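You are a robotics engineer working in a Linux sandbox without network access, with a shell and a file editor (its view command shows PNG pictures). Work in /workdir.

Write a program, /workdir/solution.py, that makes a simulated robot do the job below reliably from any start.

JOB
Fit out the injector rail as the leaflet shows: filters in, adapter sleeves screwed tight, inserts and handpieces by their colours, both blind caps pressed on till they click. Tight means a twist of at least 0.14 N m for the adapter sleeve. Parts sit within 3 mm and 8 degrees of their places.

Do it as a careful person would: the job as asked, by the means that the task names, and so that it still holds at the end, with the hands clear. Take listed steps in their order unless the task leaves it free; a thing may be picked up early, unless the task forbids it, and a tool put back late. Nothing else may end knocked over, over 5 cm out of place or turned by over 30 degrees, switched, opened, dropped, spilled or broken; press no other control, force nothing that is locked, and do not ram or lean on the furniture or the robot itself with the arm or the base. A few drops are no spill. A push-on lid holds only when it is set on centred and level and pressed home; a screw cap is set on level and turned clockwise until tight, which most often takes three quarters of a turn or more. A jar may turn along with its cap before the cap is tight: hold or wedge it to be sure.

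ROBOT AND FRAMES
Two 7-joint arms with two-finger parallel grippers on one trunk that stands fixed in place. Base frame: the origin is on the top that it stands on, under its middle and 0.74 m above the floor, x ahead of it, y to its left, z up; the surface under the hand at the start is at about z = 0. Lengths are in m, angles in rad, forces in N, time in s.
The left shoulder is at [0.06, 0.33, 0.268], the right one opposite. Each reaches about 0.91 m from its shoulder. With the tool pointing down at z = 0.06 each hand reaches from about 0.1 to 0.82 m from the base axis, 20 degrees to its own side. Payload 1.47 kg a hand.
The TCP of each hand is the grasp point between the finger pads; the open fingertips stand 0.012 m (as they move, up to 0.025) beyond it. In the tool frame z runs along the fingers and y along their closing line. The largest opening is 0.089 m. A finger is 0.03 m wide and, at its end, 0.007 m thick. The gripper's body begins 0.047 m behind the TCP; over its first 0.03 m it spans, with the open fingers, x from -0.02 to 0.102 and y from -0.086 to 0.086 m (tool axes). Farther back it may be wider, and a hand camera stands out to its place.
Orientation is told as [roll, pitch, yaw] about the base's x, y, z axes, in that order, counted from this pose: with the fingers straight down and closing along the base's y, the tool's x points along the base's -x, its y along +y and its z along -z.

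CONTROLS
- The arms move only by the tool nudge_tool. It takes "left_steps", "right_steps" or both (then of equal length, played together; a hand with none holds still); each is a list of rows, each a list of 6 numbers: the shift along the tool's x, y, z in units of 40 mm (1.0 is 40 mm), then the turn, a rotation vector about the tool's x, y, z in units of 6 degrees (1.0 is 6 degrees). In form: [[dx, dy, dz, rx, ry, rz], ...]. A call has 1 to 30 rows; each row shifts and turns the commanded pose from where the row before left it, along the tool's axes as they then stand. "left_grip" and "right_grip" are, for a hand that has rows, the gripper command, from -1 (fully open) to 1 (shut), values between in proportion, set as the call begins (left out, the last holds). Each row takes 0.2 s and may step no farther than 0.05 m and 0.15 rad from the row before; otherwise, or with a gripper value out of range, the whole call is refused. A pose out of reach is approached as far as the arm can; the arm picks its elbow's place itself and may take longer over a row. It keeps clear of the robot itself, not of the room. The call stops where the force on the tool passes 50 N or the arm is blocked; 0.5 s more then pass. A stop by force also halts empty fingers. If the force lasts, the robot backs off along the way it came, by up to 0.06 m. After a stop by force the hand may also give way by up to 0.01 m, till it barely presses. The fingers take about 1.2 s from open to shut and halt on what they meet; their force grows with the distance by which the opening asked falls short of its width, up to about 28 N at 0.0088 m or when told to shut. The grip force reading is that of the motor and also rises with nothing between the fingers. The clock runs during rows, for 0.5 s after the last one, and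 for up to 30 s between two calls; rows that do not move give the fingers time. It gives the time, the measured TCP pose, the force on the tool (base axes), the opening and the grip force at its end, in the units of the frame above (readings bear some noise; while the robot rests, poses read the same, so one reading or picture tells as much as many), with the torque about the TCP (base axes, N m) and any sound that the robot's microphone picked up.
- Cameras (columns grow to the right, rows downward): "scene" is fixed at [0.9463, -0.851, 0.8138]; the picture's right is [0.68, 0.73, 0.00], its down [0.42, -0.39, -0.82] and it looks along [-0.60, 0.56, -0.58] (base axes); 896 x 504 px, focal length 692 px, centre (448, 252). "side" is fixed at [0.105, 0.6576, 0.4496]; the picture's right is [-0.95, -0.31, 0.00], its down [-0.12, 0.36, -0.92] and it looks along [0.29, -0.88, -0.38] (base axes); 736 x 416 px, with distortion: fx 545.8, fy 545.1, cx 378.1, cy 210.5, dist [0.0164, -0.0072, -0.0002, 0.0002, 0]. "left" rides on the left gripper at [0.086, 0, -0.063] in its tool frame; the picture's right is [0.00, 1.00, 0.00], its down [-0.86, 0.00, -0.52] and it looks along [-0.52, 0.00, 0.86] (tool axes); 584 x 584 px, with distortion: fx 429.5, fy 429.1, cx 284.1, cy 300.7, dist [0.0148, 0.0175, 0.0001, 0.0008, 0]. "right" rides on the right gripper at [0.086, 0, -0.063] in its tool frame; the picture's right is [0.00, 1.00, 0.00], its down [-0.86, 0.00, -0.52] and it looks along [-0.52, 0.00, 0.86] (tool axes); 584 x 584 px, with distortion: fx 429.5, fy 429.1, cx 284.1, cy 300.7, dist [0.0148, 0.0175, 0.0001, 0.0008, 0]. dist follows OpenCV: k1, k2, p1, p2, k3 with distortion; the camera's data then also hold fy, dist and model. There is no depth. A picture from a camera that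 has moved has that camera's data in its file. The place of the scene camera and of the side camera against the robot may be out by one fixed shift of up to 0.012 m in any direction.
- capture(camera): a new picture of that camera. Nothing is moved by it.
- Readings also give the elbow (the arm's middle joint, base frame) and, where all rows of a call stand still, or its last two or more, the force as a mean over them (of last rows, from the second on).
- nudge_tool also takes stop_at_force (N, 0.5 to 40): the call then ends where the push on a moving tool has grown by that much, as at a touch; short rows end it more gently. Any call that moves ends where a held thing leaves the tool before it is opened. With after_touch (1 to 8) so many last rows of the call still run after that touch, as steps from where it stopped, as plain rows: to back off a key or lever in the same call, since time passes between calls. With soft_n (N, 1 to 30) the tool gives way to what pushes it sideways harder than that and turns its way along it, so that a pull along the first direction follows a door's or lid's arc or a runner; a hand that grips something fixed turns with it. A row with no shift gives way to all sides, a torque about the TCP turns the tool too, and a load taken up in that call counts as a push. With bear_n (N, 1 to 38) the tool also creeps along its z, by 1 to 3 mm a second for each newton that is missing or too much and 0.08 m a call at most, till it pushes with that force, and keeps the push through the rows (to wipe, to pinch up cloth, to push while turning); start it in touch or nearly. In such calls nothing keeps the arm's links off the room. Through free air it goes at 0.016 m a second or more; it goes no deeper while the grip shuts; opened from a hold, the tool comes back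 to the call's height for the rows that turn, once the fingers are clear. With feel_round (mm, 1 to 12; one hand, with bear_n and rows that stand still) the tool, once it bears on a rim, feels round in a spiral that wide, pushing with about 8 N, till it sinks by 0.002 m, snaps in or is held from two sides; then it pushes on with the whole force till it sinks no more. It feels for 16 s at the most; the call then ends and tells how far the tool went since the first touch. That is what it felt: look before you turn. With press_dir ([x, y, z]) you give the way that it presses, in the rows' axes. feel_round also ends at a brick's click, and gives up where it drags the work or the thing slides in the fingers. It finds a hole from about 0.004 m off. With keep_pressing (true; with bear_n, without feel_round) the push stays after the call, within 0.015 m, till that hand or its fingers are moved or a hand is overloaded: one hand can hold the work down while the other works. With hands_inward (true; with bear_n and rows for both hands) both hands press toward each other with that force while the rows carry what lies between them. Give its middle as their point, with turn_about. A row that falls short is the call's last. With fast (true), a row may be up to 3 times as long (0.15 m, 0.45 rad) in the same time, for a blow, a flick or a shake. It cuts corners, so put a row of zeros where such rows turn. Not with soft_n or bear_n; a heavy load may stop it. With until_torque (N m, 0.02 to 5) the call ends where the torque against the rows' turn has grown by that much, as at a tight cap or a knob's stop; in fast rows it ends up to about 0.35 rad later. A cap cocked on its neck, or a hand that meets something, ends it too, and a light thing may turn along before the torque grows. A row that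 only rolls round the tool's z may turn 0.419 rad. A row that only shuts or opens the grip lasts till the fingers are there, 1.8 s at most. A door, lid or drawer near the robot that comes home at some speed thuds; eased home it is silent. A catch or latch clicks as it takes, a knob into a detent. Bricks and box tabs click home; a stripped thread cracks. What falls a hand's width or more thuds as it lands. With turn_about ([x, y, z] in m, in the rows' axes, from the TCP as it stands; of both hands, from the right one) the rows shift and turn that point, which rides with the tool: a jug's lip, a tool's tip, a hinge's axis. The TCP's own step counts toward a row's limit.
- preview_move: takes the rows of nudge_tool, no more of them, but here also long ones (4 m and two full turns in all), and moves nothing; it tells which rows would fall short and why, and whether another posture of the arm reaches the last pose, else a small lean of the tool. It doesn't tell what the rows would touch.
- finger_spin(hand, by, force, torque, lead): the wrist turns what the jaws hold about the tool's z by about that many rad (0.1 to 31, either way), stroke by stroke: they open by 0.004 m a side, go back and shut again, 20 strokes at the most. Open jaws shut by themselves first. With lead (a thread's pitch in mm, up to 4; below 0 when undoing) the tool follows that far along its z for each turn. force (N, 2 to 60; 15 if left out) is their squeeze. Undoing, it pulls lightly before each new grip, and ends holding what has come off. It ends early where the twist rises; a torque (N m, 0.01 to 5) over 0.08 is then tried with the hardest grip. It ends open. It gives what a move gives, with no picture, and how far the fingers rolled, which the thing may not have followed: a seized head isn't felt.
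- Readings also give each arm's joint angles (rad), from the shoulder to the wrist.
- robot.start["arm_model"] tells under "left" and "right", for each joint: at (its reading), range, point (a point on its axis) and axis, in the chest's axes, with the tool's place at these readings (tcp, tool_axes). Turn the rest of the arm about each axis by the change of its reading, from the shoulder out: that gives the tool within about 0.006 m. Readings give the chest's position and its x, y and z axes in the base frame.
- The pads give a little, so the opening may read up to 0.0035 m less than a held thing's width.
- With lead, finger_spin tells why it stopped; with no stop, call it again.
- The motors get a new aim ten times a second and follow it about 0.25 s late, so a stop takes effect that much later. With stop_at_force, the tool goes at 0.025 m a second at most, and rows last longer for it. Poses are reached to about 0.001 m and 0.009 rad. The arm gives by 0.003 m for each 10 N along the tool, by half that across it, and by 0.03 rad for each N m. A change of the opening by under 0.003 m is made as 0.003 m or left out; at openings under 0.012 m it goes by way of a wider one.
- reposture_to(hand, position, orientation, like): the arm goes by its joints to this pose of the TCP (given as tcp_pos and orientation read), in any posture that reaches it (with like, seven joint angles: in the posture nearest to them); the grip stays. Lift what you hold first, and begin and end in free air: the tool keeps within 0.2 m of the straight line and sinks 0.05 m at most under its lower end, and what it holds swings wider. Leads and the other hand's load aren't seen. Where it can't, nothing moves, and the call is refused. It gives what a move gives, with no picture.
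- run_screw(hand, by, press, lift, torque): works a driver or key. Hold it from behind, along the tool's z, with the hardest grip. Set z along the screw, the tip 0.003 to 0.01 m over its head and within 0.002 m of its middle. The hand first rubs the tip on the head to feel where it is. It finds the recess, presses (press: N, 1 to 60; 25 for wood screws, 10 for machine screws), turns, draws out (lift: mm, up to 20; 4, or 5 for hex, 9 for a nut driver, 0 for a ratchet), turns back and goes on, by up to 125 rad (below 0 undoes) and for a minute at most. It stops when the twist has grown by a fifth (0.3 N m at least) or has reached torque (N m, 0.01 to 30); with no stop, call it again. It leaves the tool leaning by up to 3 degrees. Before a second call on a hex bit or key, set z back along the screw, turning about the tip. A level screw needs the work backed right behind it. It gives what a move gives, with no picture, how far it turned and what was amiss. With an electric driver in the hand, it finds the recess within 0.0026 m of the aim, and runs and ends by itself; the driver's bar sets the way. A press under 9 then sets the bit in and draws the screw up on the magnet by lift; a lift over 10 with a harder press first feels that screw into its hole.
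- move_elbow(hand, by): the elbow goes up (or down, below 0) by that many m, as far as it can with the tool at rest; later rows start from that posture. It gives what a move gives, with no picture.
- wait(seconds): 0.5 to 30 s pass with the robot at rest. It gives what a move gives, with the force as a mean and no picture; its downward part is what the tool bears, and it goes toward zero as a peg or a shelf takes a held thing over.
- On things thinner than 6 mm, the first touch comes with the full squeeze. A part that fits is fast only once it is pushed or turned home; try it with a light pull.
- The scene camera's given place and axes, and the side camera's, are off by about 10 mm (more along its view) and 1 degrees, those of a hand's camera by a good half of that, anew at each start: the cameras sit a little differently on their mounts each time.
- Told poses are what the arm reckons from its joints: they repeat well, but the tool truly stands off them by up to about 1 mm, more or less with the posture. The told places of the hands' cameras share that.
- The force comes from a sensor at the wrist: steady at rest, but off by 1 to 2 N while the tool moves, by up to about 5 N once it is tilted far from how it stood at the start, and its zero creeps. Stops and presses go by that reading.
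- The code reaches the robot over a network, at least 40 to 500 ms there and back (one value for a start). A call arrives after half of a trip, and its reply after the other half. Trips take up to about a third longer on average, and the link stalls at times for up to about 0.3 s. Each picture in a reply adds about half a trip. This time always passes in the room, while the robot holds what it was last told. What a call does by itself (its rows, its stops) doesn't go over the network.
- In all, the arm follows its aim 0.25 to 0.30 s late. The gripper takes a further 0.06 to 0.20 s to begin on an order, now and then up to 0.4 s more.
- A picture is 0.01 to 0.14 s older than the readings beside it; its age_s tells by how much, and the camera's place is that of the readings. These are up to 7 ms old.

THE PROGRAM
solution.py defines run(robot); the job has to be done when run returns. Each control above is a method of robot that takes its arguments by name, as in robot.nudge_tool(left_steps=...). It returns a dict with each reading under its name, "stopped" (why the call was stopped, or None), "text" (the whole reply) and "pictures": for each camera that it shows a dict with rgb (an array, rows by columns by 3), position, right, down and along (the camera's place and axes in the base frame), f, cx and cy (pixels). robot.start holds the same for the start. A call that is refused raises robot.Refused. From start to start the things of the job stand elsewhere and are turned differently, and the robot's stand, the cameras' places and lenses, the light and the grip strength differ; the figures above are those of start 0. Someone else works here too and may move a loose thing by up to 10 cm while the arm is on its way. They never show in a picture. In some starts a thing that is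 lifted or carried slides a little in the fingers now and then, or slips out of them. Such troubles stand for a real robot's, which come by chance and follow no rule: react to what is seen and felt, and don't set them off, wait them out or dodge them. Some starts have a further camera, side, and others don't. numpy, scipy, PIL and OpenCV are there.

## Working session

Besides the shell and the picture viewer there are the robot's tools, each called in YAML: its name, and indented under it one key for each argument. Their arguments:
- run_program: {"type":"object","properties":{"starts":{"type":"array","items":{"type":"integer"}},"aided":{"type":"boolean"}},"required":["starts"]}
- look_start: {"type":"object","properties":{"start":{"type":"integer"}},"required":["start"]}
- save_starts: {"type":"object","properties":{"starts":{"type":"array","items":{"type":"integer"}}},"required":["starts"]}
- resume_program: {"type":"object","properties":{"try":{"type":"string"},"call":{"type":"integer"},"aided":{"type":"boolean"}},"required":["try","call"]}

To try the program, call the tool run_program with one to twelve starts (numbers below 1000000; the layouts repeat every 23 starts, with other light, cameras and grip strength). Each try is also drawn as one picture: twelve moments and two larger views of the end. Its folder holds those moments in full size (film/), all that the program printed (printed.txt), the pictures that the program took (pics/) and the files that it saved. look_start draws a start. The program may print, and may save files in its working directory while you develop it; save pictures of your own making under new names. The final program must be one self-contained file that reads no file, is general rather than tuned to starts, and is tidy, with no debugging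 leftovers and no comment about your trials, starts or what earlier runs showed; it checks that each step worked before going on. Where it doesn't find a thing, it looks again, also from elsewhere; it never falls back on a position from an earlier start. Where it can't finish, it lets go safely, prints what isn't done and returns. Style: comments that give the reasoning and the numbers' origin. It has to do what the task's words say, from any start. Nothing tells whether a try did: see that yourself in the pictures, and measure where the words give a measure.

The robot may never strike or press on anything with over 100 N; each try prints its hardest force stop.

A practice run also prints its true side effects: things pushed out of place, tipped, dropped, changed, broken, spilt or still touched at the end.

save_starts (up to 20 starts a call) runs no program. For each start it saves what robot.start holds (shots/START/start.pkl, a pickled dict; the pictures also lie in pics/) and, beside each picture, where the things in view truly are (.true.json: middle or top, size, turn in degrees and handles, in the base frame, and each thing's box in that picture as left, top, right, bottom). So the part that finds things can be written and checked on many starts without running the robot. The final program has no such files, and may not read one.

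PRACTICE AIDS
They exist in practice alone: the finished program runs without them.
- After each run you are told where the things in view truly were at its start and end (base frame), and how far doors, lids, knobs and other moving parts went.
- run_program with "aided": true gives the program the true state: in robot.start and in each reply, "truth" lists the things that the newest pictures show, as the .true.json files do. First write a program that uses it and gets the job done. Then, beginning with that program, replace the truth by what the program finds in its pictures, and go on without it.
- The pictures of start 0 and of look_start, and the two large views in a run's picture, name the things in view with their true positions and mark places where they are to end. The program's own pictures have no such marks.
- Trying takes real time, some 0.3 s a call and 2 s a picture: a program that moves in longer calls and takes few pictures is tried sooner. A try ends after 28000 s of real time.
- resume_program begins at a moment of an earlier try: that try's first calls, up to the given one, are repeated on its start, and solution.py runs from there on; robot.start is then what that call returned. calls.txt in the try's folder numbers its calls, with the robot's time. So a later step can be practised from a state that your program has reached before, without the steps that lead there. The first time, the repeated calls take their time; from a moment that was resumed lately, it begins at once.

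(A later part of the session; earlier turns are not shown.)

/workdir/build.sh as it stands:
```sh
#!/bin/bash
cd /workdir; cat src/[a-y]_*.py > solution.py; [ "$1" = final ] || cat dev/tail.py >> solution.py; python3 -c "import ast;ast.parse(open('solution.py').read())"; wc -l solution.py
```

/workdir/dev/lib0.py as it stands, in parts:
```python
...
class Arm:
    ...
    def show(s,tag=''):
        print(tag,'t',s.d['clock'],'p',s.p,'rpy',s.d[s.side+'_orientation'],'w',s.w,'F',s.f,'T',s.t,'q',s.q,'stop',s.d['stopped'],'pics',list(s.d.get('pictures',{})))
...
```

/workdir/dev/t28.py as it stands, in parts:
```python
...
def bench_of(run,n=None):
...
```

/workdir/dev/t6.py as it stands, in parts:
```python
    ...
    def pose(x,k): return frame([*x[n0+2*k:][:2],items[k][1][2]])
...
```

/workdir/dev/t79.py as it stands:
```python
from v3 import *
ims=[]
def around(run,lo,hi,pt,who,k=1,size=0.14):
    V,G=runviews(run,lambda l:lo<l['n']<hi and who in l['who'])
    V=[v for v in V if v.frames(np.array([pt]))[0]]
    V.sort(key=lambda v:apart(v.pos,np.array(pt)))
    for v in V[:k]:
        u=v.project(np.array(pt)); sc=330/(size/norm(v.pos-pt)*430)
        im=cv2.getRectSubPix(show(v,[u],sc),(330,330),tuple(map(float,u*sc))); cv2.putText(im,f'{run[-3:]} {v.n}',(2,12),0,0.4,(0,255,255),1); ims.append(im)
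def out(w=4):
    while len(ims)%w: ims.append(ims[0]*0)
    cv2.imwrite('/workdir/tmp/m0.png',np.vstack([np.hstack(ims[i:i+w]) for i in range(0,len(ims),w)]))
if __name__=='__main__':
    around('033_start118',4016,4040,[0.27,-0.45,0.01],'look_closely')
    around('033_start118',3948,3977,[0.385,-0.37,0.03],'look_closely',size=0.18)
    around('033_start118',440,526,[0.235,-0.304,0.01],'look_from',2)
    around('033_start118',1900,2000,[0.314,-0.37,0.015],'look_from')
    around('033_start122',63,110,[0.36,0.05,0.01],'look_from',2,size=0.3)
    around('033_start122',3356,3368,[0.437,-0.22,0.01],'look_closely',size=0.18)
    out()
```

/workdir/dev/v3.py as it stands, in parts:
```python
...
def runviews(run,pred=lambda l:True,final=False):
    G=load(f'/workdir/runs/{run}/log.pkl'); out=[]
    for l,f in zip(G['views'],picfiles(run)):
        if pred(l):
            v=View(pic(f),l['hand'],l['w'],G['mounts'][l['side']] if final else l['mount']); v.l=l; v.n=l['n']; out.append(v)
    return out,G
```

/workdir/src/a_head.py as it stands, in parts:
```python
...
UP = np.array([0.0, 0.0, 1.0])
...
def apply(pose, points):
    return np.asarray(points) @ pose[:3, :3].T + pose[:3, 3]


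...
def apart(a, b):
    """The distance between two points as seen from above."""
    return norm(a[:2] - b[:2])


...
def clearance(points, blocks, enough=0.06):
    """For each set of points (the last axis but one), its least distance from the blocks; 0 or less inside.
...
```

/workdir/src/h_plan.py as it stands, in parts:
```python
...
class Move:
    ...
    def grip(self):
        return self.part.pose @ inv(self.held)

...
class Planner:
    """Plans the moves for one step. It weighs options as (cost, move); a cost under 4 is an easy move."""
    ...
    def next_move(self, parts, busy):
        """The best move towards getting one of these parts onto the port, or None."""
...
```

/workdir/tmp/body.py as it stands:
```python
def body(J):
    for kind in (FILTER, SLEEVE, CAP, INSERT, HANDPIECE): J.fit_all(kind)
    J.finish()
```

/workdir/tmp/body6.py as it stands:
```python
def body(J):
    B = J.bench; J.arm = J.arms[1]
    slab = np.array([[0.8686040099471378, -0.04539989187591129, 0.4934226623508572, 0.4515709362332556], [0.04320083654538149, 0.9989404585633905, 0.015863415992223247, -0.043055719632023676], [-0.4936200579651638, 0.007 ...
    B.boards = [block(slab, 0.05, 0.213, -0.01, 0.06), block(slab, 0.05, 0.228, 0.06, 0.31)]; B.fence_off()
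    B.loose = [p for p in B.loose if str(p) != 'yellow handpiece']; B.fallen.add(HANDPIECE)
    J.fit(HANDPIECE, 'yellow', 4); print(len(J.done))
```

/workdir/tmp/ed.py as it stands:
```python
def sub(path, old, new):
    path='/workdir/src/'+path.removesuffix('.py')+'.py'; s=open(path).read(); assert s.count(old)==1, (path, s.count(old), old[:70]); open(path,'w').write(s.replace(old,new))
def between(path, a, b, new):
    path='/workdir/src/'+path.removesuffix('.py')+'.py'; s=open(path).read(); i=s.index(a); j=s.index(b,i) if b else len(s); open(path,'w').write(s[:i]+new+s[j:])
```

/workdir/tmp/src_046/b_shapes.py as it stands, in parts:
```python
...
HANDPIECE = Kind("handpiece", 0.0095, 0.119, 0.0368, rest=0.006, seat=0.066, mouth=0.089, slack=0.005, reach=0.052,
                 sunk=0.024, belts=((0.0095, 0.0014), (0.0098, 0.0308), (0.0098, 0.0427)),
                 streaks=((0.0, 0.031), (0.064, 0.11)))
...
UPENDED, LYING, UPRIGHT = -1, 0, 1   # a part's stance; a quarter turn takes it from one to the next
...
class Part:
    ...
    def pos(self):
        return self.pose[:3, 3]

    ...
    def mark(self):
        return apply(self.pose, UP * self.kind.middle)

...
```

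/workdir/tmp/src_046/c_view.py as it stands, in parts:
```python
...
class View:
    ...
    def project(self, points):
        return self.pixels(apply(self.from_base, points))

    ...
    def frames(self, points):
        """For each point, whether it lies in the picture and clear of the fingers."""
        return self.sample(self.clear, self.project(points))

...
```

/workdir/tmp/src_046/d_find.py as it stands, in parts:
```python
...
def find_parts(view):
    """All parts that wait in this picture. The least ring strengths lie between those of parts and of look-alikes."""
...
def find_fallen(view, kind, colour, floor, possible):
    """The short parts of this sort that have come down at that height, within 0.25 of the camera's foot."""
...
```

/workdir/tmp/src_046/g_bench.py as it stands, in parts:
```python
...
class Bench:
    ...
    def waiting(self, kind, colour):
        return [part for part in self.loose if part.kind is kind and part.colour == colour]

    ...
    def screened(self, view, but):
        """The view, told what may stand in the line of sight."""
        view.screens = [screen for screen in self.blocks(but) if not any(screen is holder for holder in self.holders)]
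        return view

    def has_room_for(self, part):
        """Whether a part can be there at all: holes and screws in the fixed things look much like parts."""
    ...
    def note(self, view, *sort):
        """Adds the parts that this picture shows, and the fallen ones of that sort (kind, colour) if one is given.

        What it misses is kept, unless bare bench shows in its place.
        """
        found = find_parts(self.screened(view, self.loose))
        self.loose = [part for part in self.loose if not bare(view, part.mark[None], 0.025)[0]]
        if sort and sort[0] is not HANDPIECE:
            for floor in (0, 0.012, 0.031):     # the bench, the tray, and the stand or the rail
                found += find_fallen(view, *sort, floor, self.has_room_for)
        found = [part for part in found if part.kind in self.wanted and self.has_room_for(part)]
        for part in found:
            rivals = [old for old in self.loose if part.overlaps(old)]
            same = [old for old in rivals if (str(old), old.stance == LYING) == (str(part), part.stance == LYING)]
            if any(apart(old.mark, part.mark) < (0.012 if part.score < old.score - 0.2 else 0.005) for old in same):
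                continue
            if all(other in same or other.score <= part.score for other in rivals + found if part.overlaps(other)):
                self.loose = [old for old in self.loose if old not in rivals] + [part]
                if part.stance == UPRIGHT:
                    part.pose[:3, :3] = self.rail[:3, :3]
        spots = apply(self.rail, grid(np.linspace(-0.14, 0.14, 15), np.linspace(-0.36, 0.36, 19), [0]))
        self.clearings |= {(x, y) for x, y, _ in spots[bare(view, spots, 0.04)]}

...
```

View /workdir/tmp/m0.png

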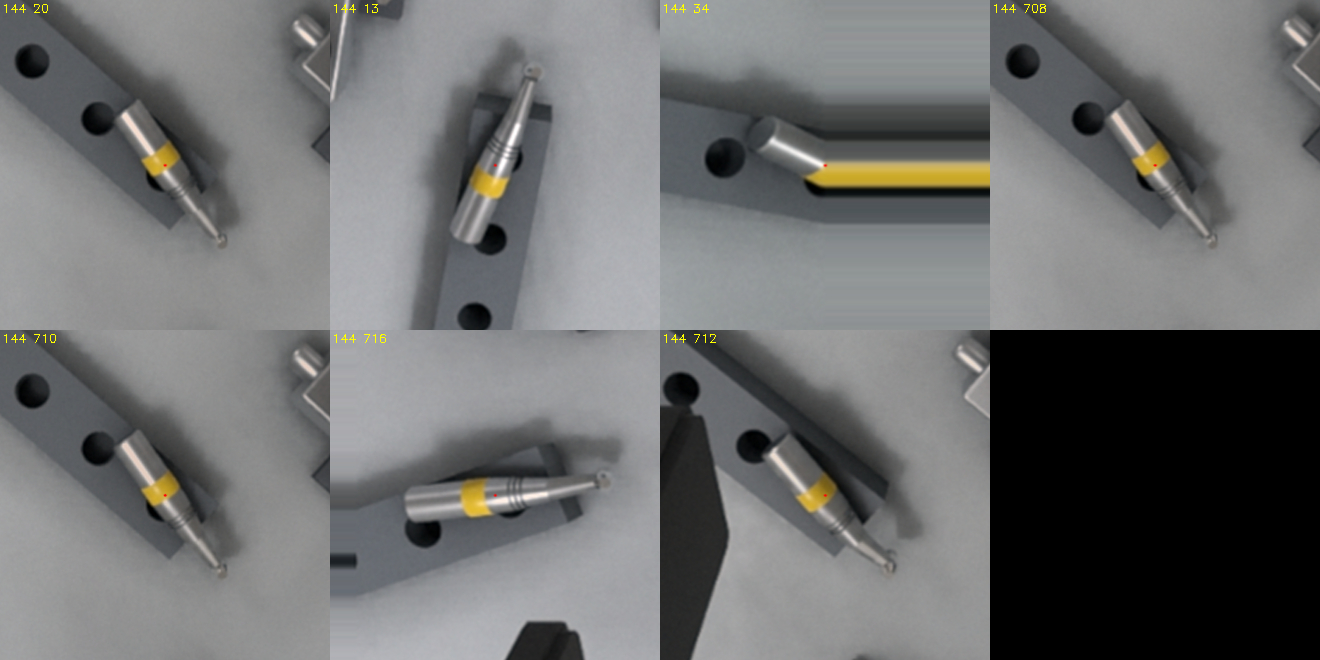

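```bash
cd /workdir/dev && cat > t96.py <<'E'
from t28 import *
J,B=bench_of('046_start144',17)
V,G=runviews('051_start144',lambda l:True)
A=[];b=[]
for v in V:
    if not v.frames(np.array([[0.38,-0.34,0.03]]))[0]: continue
    ps=[p for p in find_parts(B.screened(v,B.loose)) if p.colour=='yellow' and apart(p.mark,np.array([0.38,-0.34]))<0.05]
    print(v.n,v.pos,[(str(p),p.stance,p.mark,round(p.score,2),round(p.floor,4),bool(B.has_room_for(p))) for p in ps])
    for p in ps:
        d=p.mark-v.pos; d/=norm(d); M=np.eye(3)-np.outer(d,d); A.append(M); b.append(M@v.pos)
print(np.linalg.lstsq(np.vstack(A),np.hstack(b),rcond=None)[0])
E
python3 t96.py; sed -n 1,282p ../src/d_find.py
```

```text
13 [ 0.3789 -0.1418  0.4318] [('yellow handpiece', 0, array([ 0.3777, -0.3511,  0.0254]), 0.85, np.float64(0.0159), False)]
20 [ 0.3893 -0.4048  0.4312] [('yellow handpiece', 0, array([ 0.3772, -0.3415,  0.0095]), 0.53, np.float64(0.0), False)]
34 [ 0.3862 -0.6258  0.4317] []
[ 0.3778 -0.3455  0.0362]


# ---------------------------------------------------------------------------------------------
# Finding things in pictures
# ---------------------------------------------------------------------------------------------

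def face_of(view, part):
    """Points that show the part's own colour: on the end that is up, or on the near side of its middle."""
    kind = part.kind
    if kind is HANDPIECE or part.stance == LYING:
        eye = apply(inv(part.pose), view.pos)[:2]
        near = circle(1.0)[:, :2] @ eye >= 0.6 * norm(eye)
        return np.vstack([circle(min(kind.radius, 0.01), kind.middle + z)[near] for z in (-0.003, 0, 0.003)])
    if part.stance == UPENDED:
        return circle(0.6 * kind.radius, 0.002)
    return circle(kind.radius * (0.85 if kind is INSERT else 0.6), kind.height)


def colour_support(view, part, poses):
    """For a coloured part in each of these like poses, the share of its face that shows its colour.

    Bare steel follows a handpiece's band, which tells it from the insert under it, so colour there counts against it.
    """
    def share(points):
        return view.sample(view.colours[part.colour], view.project([apply(pose, points) for pose in poses])).mean(1)

    face = face_of(view, part)
    return share(face) - (part.kind is HANDPIECE) * share(face + 0.012 * UP)


def marking_support(view, kind, poses):
    """For a part in each of these like poses, how well its streaks show, and how well its grooves."""
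    support = []
    for points, tangents in markings(kind, apply(inv(poses[0]), view.pos)):
        _, normals = view.trace(view.from_base @ poses[0], points, tangents)
        support.append(view.support(view.project([apply(pose, points) for pose in poses]), normals, 1.5).mean(1))
    return np.array(support).reshape(-1, len(poses))


def fit_part(view, part, moved, spread, trials=None, above=-1.0):
    """The part with its outline laid onto the picture's edges; its score is the share of the outline that fits.

    moved(x) is its pose for a few free numbers x, which are 0 for the pose it has and likely to lie within
    spread of that. The best of the trials for x is the start. The outline counts from z = above up.
    """
    x = np.zeros(len(spread))
    for reach in (3, 2, 1.5) if trials is None else (None, 3, 2, 1.5):
        points, tangents = part_outline(part.kind, apply(inv(moved(x)), view.pos))
        shown = view.shows(apply(moved(x), points)) & (points[:, 2] > above)
        points, tangents = points[shown], tangents[shown]
        if len(points) < max(10, 0.3 * len(shown)):
            return part.at(part.pose)
        pixels, normals = view.trace(view.from_base @ moved(x), points, tangents)
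        if reach is None:
            poses = [moved(trial) for trial in trials]
            merit = view.support(view.project([apply(pose, points) for pose in poses]), normals, 1.5).mean(1)
            if part.colour:
                merit += colour_support(view, part, poses)
            elif part.stance == LYING:
                merit += 0.3 * marking_support(view, part.kind, poses).sum(0)
            x = trials[merit.argmax()]
            continue
        found, clear = view.edges(pixels, normals, reach)

        def misfit(y):
            return ((view.project(apply(moved(y), points)) - found) * normals).sum(1)[clear]

        # Neighbouring points err alike, so the outline counts as eight measurements, each good to half a pixel.
        weight = np.sqrt(8 / len(points))
        x = least_squares(lambda y: np.r_[weight * np.arctan(misfit(y) / 0.5), y / spread], x, x_scale=spread).x
    pixels, normals = view.trace(view.from_base @ moved(x), points, tangents)
    fits = (abs(misfit(x)) < 1) & (view.support(pixels, normals, 0.5)[clear] > 0.2)
    return Part(part.kind, part.colour, moved(x), float(fits.sum() / len(points)))


def darker(view, part, inner, outer, z):
    """How bright a small circle across the part's axis is against a wider one."""
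    inside, outside = (view.sample(view.grey, view.project(apply(part.pose, circle(r, z)))) for r in (inner, outer))
    return np.percentile(inside, 5) / np.percentile(outside, 25)


def bore_shows(view, sleeve):
    """Whether a standing sleeve's bore shows dark in its floor; it does to 25 or 35 degrees off the axis."""
    return darker(view, sleeve, 0.0015, 0.006, 0.028 if sleeve.stance == UPRIGHT else 0.025) < 0.6


def coloured_like(view, part):
    """Whether the picture's colours at the part's place are those of its kind."""
    kind, face = part.kind, apply(part.pose, face_of(view, part))
    grey = view.at(view.grey, face)
    if len(grey) <= 0.3 * len(face):
        return False
    if kind is HANDPIECE:   # from a steep angle only half of the band shows, but on the rail an empty insert gives 0.7
        return colour_support(view, part, [part.pose])[0] > (0.8 if part.pos[2] > 0.05 else 0.35)
    if kind is INSERT:
        return view.at(view.colours[part.colour], face).mean() > 0.8
    if view.at(view.tinted, face).mean() > 0.3:
        return False
    if kind is CAP:     # where the rail's shade fills the picture, all else comes out brighter
        round_it = view.sample(view.grey, view.project(part.mark + circle(0.024)))
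        return np.percentile(grey, 90) < 0.5 * max(1, np.percentile(round_it, 60))
    if kind is FILTER and part.stance == LYING:
        red, _, blue = view.at(view.rgb, face).mean(0)
        return grey.mean() > 0.75 and red > 1.04 * blue     # it is cream: 8 % redder than the bench
    if kind is FILTER:
        return np.percentile(grey, 10) > 0.75
    if part.stance == LYING:    # its knurls show, except within 40 degrees of its axis
        end_on = abs(part.pose[:3, 2] @ (view.pos - part.mark)) > 0.77 * norm(view.pos - part.mark)
        return marking_support(view, kind, [part.pose])[0, 0] > 0.15 or (end_on and part.score > 0.45)
    rim = view.at(view.grey, part.pos * [1, 1, 0] + circle(0.0148, part.mark[2] + kind.middle))
    # Its rim mirrors the room and is mostly bright; with a good outline it need only be lighter than a cap.
    return len(rim) > 10 and np.percentile(rim, 75) > (0.45 if part.score > 0.5 else 0.65)


def looks_like(view, part):
    """Whether the part's outline fits well enough and its colours are right."""
    needed = 0.45
    if not part.colour and 0.01 < part.floor < 0.033:
        needed = 0.7     # it has come down on a holder or on the rail, which have many edges of their own
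    elif part.kind is SLEEVE and part.stance == LYING and marking_support(view, SLEEVE, [part.pose])[0, 0] > 0.45:
        needed = 0.15    # its sides mirror the bench and vanish against it, but nothing else has such clear knurls
    elif part.kind is SLEEVE and (part.stance == LYING or bore_shows(view, part)):
        needed = 0.3     # its steel may hardly stand out from the bench
    elif part.kind is HANDPIECE and part.stance == UPRIGHT and part.pos[2] < 0.002:
        needed = 0.38    # and so may a handpiece's foot
    elif part.kind is CAP and part.mark[2] < 0.02:
        needed = 0.75    # on the grey bench it shows nearly all of its outline, other black things up to 0.7 of it
    elif part.kind is INSERT and part.stance != UPRIGHT:
        needed = 0.6     # an outline that is turned wrongly fits up to that
    return part.score >= needed and coloured_like(view, part)


def locate(view, part, within):
    """The part as this picture shows it, if it is within that distance of where it is thought to be; or None."""
    kind = part.kind
    step = max(0.001, 1.5 * norm(part.mark - view.pos) / view.lens[0, 0])
    span = np.linspace(-within, within, 1 + 2 * int(np.ceil(within / step)))
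    if part.stance == LYING:
        seen = fit_lying(view, part, span)
    else:
        hidden = -1     # the height up to which it is sunk in its holder or its seat
        if part.stance == UPRIGHT and part.pos[2] > 0.002:
            hidden = kind.sunk if part.pos[2] < 0.02 else 0 if kind in (SLEEVE, CAP) else kind.mouth - kind.seat
        seen = fit_part(view, part, lambda x: frame([*x, 0]) @ part.pose, [0.01, 0.01], grid(span, span), hidden)
    return seen if looks_like(view, seen) else None


def fit_lying(view, part, span):
    """A part most often lies flat, but a handpiece may be propped on something and an insert rest on its flange."""
    # Its ends show well from afar, and it rolls only sideways, so its place along its axis is known to 0.008.
    kind, along = part.kind, span[abs(span) < 0.0085]
    level = kind.radius if kind is HANDPIECE else part.mark[2]

    def moved(x):
        shift, turn, tilt, lift = np.r_[x[:2], 0], x[2], *np.r_[x[3:], 0, 0][:2]
        mark = view.on_level(view.project(apply(frame(part.mark, UP * part.heading), shift)), level + lift)
        return tilted(kind, mark, part.heading + turn, kind.slope + tilt)

    seen = other = fit_part(view, part, moved, [0.01, 0.01, 0.2], grid(along, span, [-0.12, 0, 0.12]))
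    if seen.score < 0.6 and kind is HANDPIECE:
        trials = grid(along[::2], span[::2], [-0.1, 0, 0.1], [-0.4, -0.2, 0, 0.2, 0.4], [0.008, 0.016, 0.024, 0.032])
        other = fit_part(view, part, moved, [0.01, 0.01, 0.2, 0.3, 0.02], trials)
    elif seen.score < 0.7 and kind is INSERT:
        other = fit_part(view, part, moved, [0.01, 0.01, 0.2, 0.3], grid(along, span, [-0.12, 0, 0.12], [-kind.slope]))
    return other if other.score > seen.score + 0.2 else seen


def either_way_up(view, part, within):
    """As locate, for a part that may have fallen and be the other way round from what is thought."""
    def merit(way):
        if way.stance == LYING:
            return way.score + marking_support(view, way.kind, [way.pose]).sum()
        if way.kind is CAP:     # both ways have one outline, but the hole is darker than the rim
            return (darker(view, way, 0.005, 0.012, CAP.height * (way.stance == UPRIGHT)) - 0.65) * way.stance
        return way.score

    seen = locate(view, part, within)
    if part.kind in (FILTER, HANDPIECE):    # the one is alike at both ends, the other is not mistaken
        return seen
    other = locate(view, part.resting(part.mark, part.heading + np.pi, -part.stance, part.floor), within)
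    return other if other and (not seen or merit(other) > merit(seen) + 0.05) else seen


def see_held(view, part):
    """The held part as it sits now: it may have slid between the pads or swung about them."""
    pads = view.hand @ frame(apply(inv(view.hand) @ part.pose, UP * part.kind.reach))

    def moved(x):
        return pads @ frame([x[0], 0, 0], [0, x[2], 0]) @ inv(pads) @ part.pose @ frame(-UP * x[1])

    unmoved = fit_part(view, part, moved, [0.0005, 0.001, 0.02])
    trials = grid(np.arange(-0.004, 0.0041, 0.001), np.arange(-0.006, 0.4 * part.kind.height, 0.001), [-0.12, 0, 0.12])
    slid = fit_part(view, part, moved, [0.001, 0.02, 0.05], trials)
    # What it was when the fingers closed on it is known better than a picture tells, unless that no longer fits.
    return slid if slid.score > max(unmoved.score + 0.25, 0.6) else part


def standing(view, kind, colour, middle, within):
    """The part that stands at this mark, in its holder or on the bench; or None.

    A holder is dark grey round it and the bench light grey: teeth and printed pictures have neither.
    """
    radius, top = {FILTER: (0.012, 0.012), HANDPIECE: (0.018, 0.03)}.get(kind, (0.024, 0.0))
    places = [(kind.rest, top, view.grey < 0.72), (0, 0, view.grey > 0.72)] if kind.sunk else [(0, 0, True)]
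    for rest, level, fitting in places:
        point = view.on_level(view.project(middle), middle[2] + rest - kind.rest) * [1, 1, 0]
        round_it = view.at(fitting & ~view.tinted, point + circle(radius, level))
        if len(round_it) > 20 and round_it.mean() > 0.55:
            return locate(view, Part(kind, colour, frame(point + UP * rest)), within)
    return None


def lying_handpiece(view, colour, middle):
    """The handpiece that lies on its side with its band at this mark, or None."""
    middle = view.on_level(view.project(middle), HANDPIECE.radius)
    poses = [tilted(HANDPIECE, middle, heading, 0) for heading in np.radians(np.arange(0, 360, 3))]
    # Streaks of light run along its steel, which reaches twice as far beyond the band one way as the other.
    support = [marking_support(view, HANDPIECE, [pose]).mean() for pose in poses]
    return locate(view, Part(HANDPIECE, colour, poses[np.argmax(support)]), 0.003) if max(support) > 0.25 else None


def seen_from_above(view, part):
    """The pose of an upright handpiece right under the camera: a bent one's glinting head sticks out over its body."""
    back = np.array([point for point in circle(0.0097, 0.04) if point[0] > -0.005])
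    points, tangents = strokes([[(-0.003, y, 0.105), (-0.016, y, 0.105)] for y in (-0.005, 0.005)], 0.0005)
    points, tangents = np.vstack([points, back]), np.vstack([tangents, np.cross(UP, back) / 0.0097])
    head = grid(np.linspace(-0.014, -0.003, 6), np.linspace(-0.003, 0.003, 4), [0.105])
    glints = cv2.GaussianBlur(norm(view.slopes[0.5], axis=2), (0, 0), 1)
    shifts, matches = grid(*[np.linspace(-0.005, 0.005, 21)] * 2, [0])[:, None], []
    for heading in np.radians(np.arange(0, 360, 2)):
        pose = frame(part.pos, UP * heading)
        _, normals = view.trace(view.from_base @ pose, points, tangents)
        merit = (view.support(view.project(apply(pose, points) + shifts), normals, 1.5).mean(1)
                 + 0.5 * view.sample(glints, view.project(apply(pose, head) + shifts)).mean(1))
        matches.append((merit.max(), frame(shifts[merit.argmax(), 0]) @ pose))
    return max(matches, key=lambda match: match[0])[1]


def best_of(parts):
    return max(filter(None, parts), key=lambda part: part.score, default=None)


def find_parts(view):
    """All parts that wait in this picture. The least ring strengths lie between those of parts and of look-alikes."""
    parts = [standing(view, SLEEVE, "", middle, 0.002) for middle in view.rings(0.0418, 0.0128, 0.0162, 0.4)
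             if bore_shows(view, Part(SLEEVE, "", frame(middle * [1, 1, 0])))]
    parts += [standing(view, CAP, "", middle, 0.006) for middle in view.rings(0.012, 0.0125, 0.015, 0.2)]
    parts += [standing(view, FILTER, "", middle, 0.002) for middle in view.rings(0.027, 0.0045, 0.0065, 0.7)]
    for colour, mask in view.colours.items():
        parts += [standing(view, INSERT, colour, middle, 0.006) for middle in view.blobs(mask, 0.018, 2e-4, 15e-4)]
        for middle in view.blobs(mask, 0.043, 2e-5, 3.5e-4):
            # Only the band's near side shows, so an upright axis lies about 7 mm behind the patch.
            away = (middle - view.pos) * [1, 1, 0]
            parts.append(best_of([standing(view, HANDPIECE, colour, middle + 0.007 * away / norm(away), 0.006),
                                  lying_handpiece(view, colour, middle)]))
    return [part for part in parts if part]


def find_fallen(view, kind, colour, floor, possible):
    """The short parts of this sort that have come down at that height, within 0.25 of the camera's foot."""
    sort, headings, where = Part(kind, colour, np.eye(4)), np.radians(np.arange(0, 180, 15)), (view.pos, 0.25)
    patterns = [lying_pattern(kind, heading) for heading in headings]
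    # The pattern tells the heading of a long part; a squat one looks much the same across as along.
    guesses = [sort.resting(middle, heading, LYING, floor)
               for _, middle, k in view.matches(floor + 1.3 * kind.radius, patterns, kind.height / 2 + 0.007, 0.2, *where)
               for heading in (headings[k:k + 1] if kind.height > 2 * kind.radius else headings)]
    if kind is not FILTER:
        guesses += [sort.resting(middle, 0, UPENDED, floor)
                    for middle in view.rings(floor + kind.height, 0.7 * kind.radius, kind.radius, 0.2, *where)]
    # Model teeth and the corners of their block have bright colour round them.
    guesses = [guess for guess in filter(possible, guesses) if coloured_like(view, guess)
               and view.sample(view.tinted, view.project(guess.mark + circle(0.026))).mean() < 0.3]
    found = filter(None, [either_way_up(view, guess, 0.006) for guess in guesses])
    return [part for part in found if kind is not SLEEVE or part.stance == LYING or bore_shows(view, part)]


def bare(view, spots, radius):
    """For each spot, whether the picture shows nothing but plain bench that far round it."""
    disc = grid(*[np.linspace(-radius, radius, 21)] * 2, [0])
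    pixels = view.project(spots[:, None] + disc[norm(disc, axis=1) <= radius])
    plain = view.clear & ~view.tinted & (view.grey > 0.65) & (norm(view.slopes[1.5], axis=2) < 0.35)
    return view.sample(plain, pixels).all(1) & view.shows(spots) & (norm(spots - view.pos, axis=1) < 0.55)
```

```bash
cd /workdir/tmp && python3 - <<'E'
from ed import *
sub('g_bench','''                found += find_fallen(view, *sort, floor, self.has_room_for)
''','''                found += find_fallen(view, *sort, floor, self.has_room_for)
        elif sort:
            # One picture tells its distance poorly, so a handpiece that seems to lie within a holder lies on top of it.
            for part in [part for part in found if (part.kind, part.colour) == sort and part.stance == LYING]:
                while clearance(part.mark[None] - UP * 0.005, self.holders) <= 0:
                    part.pose[:3, 3] += 0.003 * (view.pos - part.mark)
''')
E
cd ../dev; cat >> t96.py <<'E'
for v in V:
    B.loose=[]; B.note(v,HANDPIECE,'yellow'); print(v.n,[(str(p),p.mark,round(p.score,2),np.degrees(np.arcsin(p.pose[2,2])).round()) for p in B.loose])
    for p in B.waiting(HANDPIECE,'yellow'):
        m=Planner(J.arms,B,4).next_move([p],J.arms[1]); print('   ',m and (m.arm.side,m.hover,m.air,np.degrees(np.arcsin(m.grip[2,:2])).round(),apply(inv(m.held),[0,0,0.024]).round(3)))
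E
python3 t96.py; cd ..; python3 dev/resume.py 046_start144 17 tmp/body6.py
```

```text
13 [ 0.3789 -0.1418  0.4318] [('yellow handpiece', 0, array([ 0.3777, -0.3511,  0.0254]), 0.85, np.float64(0.0159), False)]
20 [ 0.3893 -0.4048  0.4312] [('yellow handpiece', 0, array([ 0.3772, -0.3415,  0.0095]), 0.53, np.float64(0.0), False)]
34 [ 0.3862 -0.6258  0.4317] []
[ 0.3778 -0.3455  0.0362]
13 [('yellow handpiece', array([ 0.3777, -0.3461,  0.0351]), 0.85, np.float64(-6.0))]
    ('right', 0.055, 0.007, array([-0.,  0.]), array([ 0.004, -0.   ,  0.037]))
17 []
20 [('yellow handpiece', array([ 0.3779, -0.3454,  0.0353]), 0.53, np.float64(0.0))]
    ('right', 0.055, 0.007, array([ 0., -0.]), array([0.004, 0.   , 0.037]))
22 []
24 []
27 []
30 []
32 [('yellow handpiece', array([ 0.3789, -0.3447,  0.0353]), 0.83, np.float64(0.0))]
    ('right', 0.055, 0.007, array([ 0., -0.]), array([ 0.004, -0.   ,  0.037]))
34 []
36 []
38 []
call 679
```

resume_program:
  try: "046_start144"
  call: 701

```text
start 144: the program ran to its end; ended at 2041 s after 72 calls; force stops 0; side effects: none; picture: runs/052_start144/film.png
truly, at the start (base frame, m): ceramic filter middle [0.395, 0.201, 0.016], turned -90.0 degrees; red insert middle [0.22, -0.338, 0.013], turned -82.0 degrees; red-banded handpiece middle [0.382, -0.389, 0.063], turned -180.0 degrees; ceramic filter middle [0.395, 0.157, 0.016], turned -90.0 degrees; blue insert middle [0.221, -0.398, 0.013], turned -95.0 degrees; blue-banded handpiece middle [0.382, -0.493, 0.066], turned 180.0 degrees; ceramic filter middle [0.395, 0.113, 0.016], turned -90.0 degrees; green insert middle [0.309, -0.359, 0.013], turned -96.0 degrees; green-banded handpiece middle [0.385, -0.337, 0.066], turned -180.0 degrees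; ceramic filter middle [0.395, 0.069, 0.016], turned -90.0 degrees; yellow insert middle [0.312, -0.491, 0.013], turned -93.0 degrees; yellow-banded handpiece middle [0.382, -0.441, 0.06], turned -180.0 degrees; adapter sleeve middle [0.142, 0.062, 0.022], turned -98.0 degrees; adapter sleeve middle [0.209, 0.057, 0.022], turned -105.0 degrees; adapter sleeve middle [0.379, -0.002, 0.022], turned -89.0 degrees; adapter sleeve middle [0.296, 0.131, 0.022], turned -111.0 degrees
truly, at the end (base frame, m): red insert middle [0.265, -0.05, 0.076], turned -85.0 degrees; red-banded handpiece middle [0.262, -0.05, 0.122], turned -178.0 degrees; blue insert middle [0.265, -0.11, 0.076], turned -82.0 degrees; blue-banded handpiece middle [0.262, -0.11, 0.125], turned 180.0 degrees; green insert middle [0.265, -0.17, 0.076], turned -95.0 degrees; green-banded handpiece middle [0.265, -0.171, 0.125], turned -33.0 degrees; yellow insert middle [0.265, -0.23, 0.076], turned -115.0 degrees; yellow-banded handpiece middle [0.262, -0.228, 0.119], turned 150.0 degrees; adapter sleeve middle [0.265, -0.23, 0.056], turned -98.0 degrees; adapter sleeve middle [0.265, -0.17, 0.056], turned -125.0 degrees; adapter sleeve middle [0.265, -0.05, 0.056], turned -89.0 degrees; adapter sleeve middle [0.265, -0.11, 0.056], turned -112.0 degrees; blind cap middle [0.265, 0.01, 0.044], turned -30.0 degrees; blind cap middle [0.265, -0.29, 0.044], turned 176.0 degrees; premolar tooth middle [0.287, 0.44, 0.032], turned -90.0 degrees; incisor tooth middle [0.287, 0.384, 0.034], turned -90.0 degrees
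18
```

```bash
cd /workdir && grep -v 'look_from\|note + () - ()' runs/052_start144/out.txt | grep 'next_move\|locate\|SETB\|see_h\|look' | cut -c1-290 | tail -22; cd dev; python3 -c "
from t79 import *
V,G=runviews('052_start144',lambda l:'see_heading' in l['who'][-1])
for v in V:
    print(v.n,v.pos); u=np.array([292.,300.]); pt=np.r_[v.pos[:2],0.1]; u=v.project(pt); sc=6
    ims.append(cv2.getRectSubPix(show(v,[u],sc),(700,700),tuple(map(float,u*sc))))
out(1)"
```

```text
15   look r pose-aim [-0.3  0.1  0.1] [-2.  2. -3.]
20   look r pose-aim [-0.2 -0.2 -0.1] [-2.  2.  2.]
     locate (view <yellow handpiece [ 0.3778 -0.3463  0.0351] 0.85 ~h77 t-6> 0.0140) -> <yellow handpiece [ 0.3789 -0.3451  0.0377] 0.92 ~h77 t-2> 1.1s
     next_move ( (<yellow handpiece [ 0.3847 -0.2201  0.0095] 0.00 ~h80 t0>) right) -> Move(left <yellow handpiece [ 0.3847 -0.2201  0.0095] 0.00 ~h80 t0> y80p47r-0 -> <yellow handpiece [ 0.385  -0.0601  0.    ] 0.00  h80 t90> y80p-43r0 w 0.019 hover 0.055) 0.9s
32   look l pose-aim [-0.1 -0.5 -0. ] [-0. -6.  3.]
37   look l pose-aim [0.4 0.9 0.3] [-1. -6.  3.]
     locate (view <yellow handpiece [ 0.3847 -0.2201  0.0095] 0.00 ~h80 t0> 0.0140) -> <yellow handpiece [ 0.3835 -0.2221  0.0095] 0.65 ~h80 t0> 0.2s
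42   look l pose-aim [-0.1  0.1  0.2] [ 0. -2. -3.]
     see_held (view <yellow handpiece [ 0.3848 -0.0605  0.0551] 0.00  h80 t90>) -> <yellow handpiece [ 0.3848 -0.0605  0.0551] 0.00  h80 t90> 0.1s
50   look l pose-aim [0.2 0.3 0.3] [-5.  3.  1.]
51 1992s l see_heading/call  [ 0.4327 -0.0323  0.1992] w 0.0889 0.0 F [0.1 1.5 1.3] q7 -2.1  
52   look l pose-aim [0.4 0.9 0.5] [-5.  3.  1.]
     see_heading ( <yellow handpiece [ 0.384  -0.0596  0.    ] 0.00  h-98 t90>) -> None 0.9s
     next_move ( (<yellow handpiece [ 0.384  -0.0596  0.    ] 0.00  h-98 t90>) left) -> Move(right <yellow handpiece [ 0.384  -0.0596  0.    ] 0.00  h-98 t90> y-128p0r0 -> <yellow handpiece [ 0.2656 -0.2303  0.066 ] 0.00  h-0 t90> y-30p0r0 w 0.019 hover 0.078) 0.9s
56   look r pose-aim [-0.  -0.3  0. ] [3. 3. 2.]
61   look r pose-aim [-0.4 -0.1  0.1] [3. 2. 2.]
     locate (view <yellow handpiece [ 0.384  -0.0596  0.    ] 0.00  h-98 t90> 0.0140) -> <yellow handpiece [ 0.3846 -0.0591  0.    ] 0.87  h-98 t90> 0.0s
66   look r pose-aim [-0.7 -0.4 -0.8] [-3.  1.  6.]
     see_held (view <yellow handpiece [ 0.2643 -0.23    0.1438] 0.00  h-0 t90>) -> <yellow handpiece [ 0.2561 -0.2251  0.1113] 0.93  h-1 t84> 0.1s
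     locate (view <yellow insert [ 0.2656 -0.2303  0.063 ] 0.00> 0.0030) -> <yellow insert [ 0.2654 -0.2297  0.063 ] 0.56> 0.0s
72   look r pose-aim [ 0.3 -0.1  0.1] [-0.  3.  1.]
     locate (view <yellow handpiece [ 0.2655 -0.23    0.066 ] 0.00  h-0 t90> 0.0040) -> <yellow handpiece [ 0.2655 -0.2293  0.066 ] 0.93  h-0 t90> 0.0s
52 [ 0.3893 -0.0564  0.2902]
```

View /workdir/tmp/m0.png

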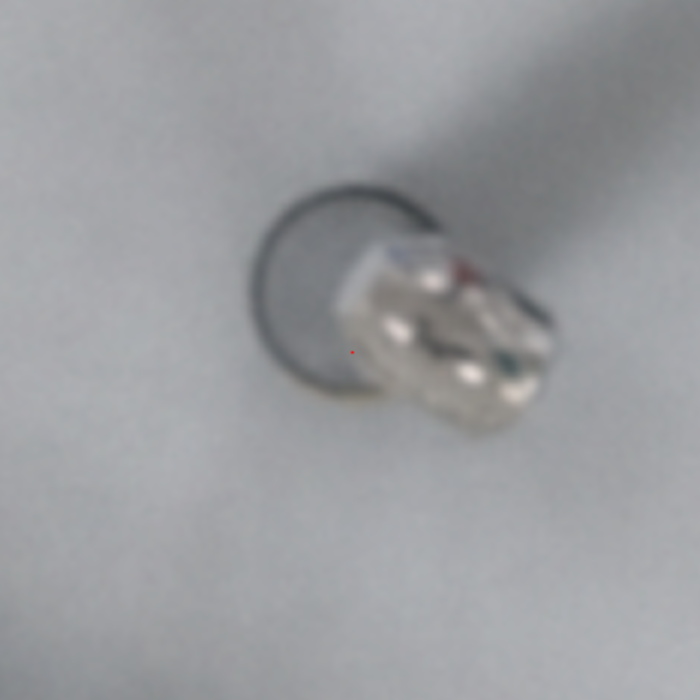

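```bash
cd /workdir && awk 'length>130' src/*.py; ./build.sh final; python3 -m pyflakes solution.py 2>&1 | head; cp -r src tmp/src_053; cp solution.py tmp/final_053.py; md5sum solution.py
```

```text
2049 solution.py
python3.13: No module named pyflakes
c06aa3d79bec93fbf9757701f18b95b7  solution.py
```

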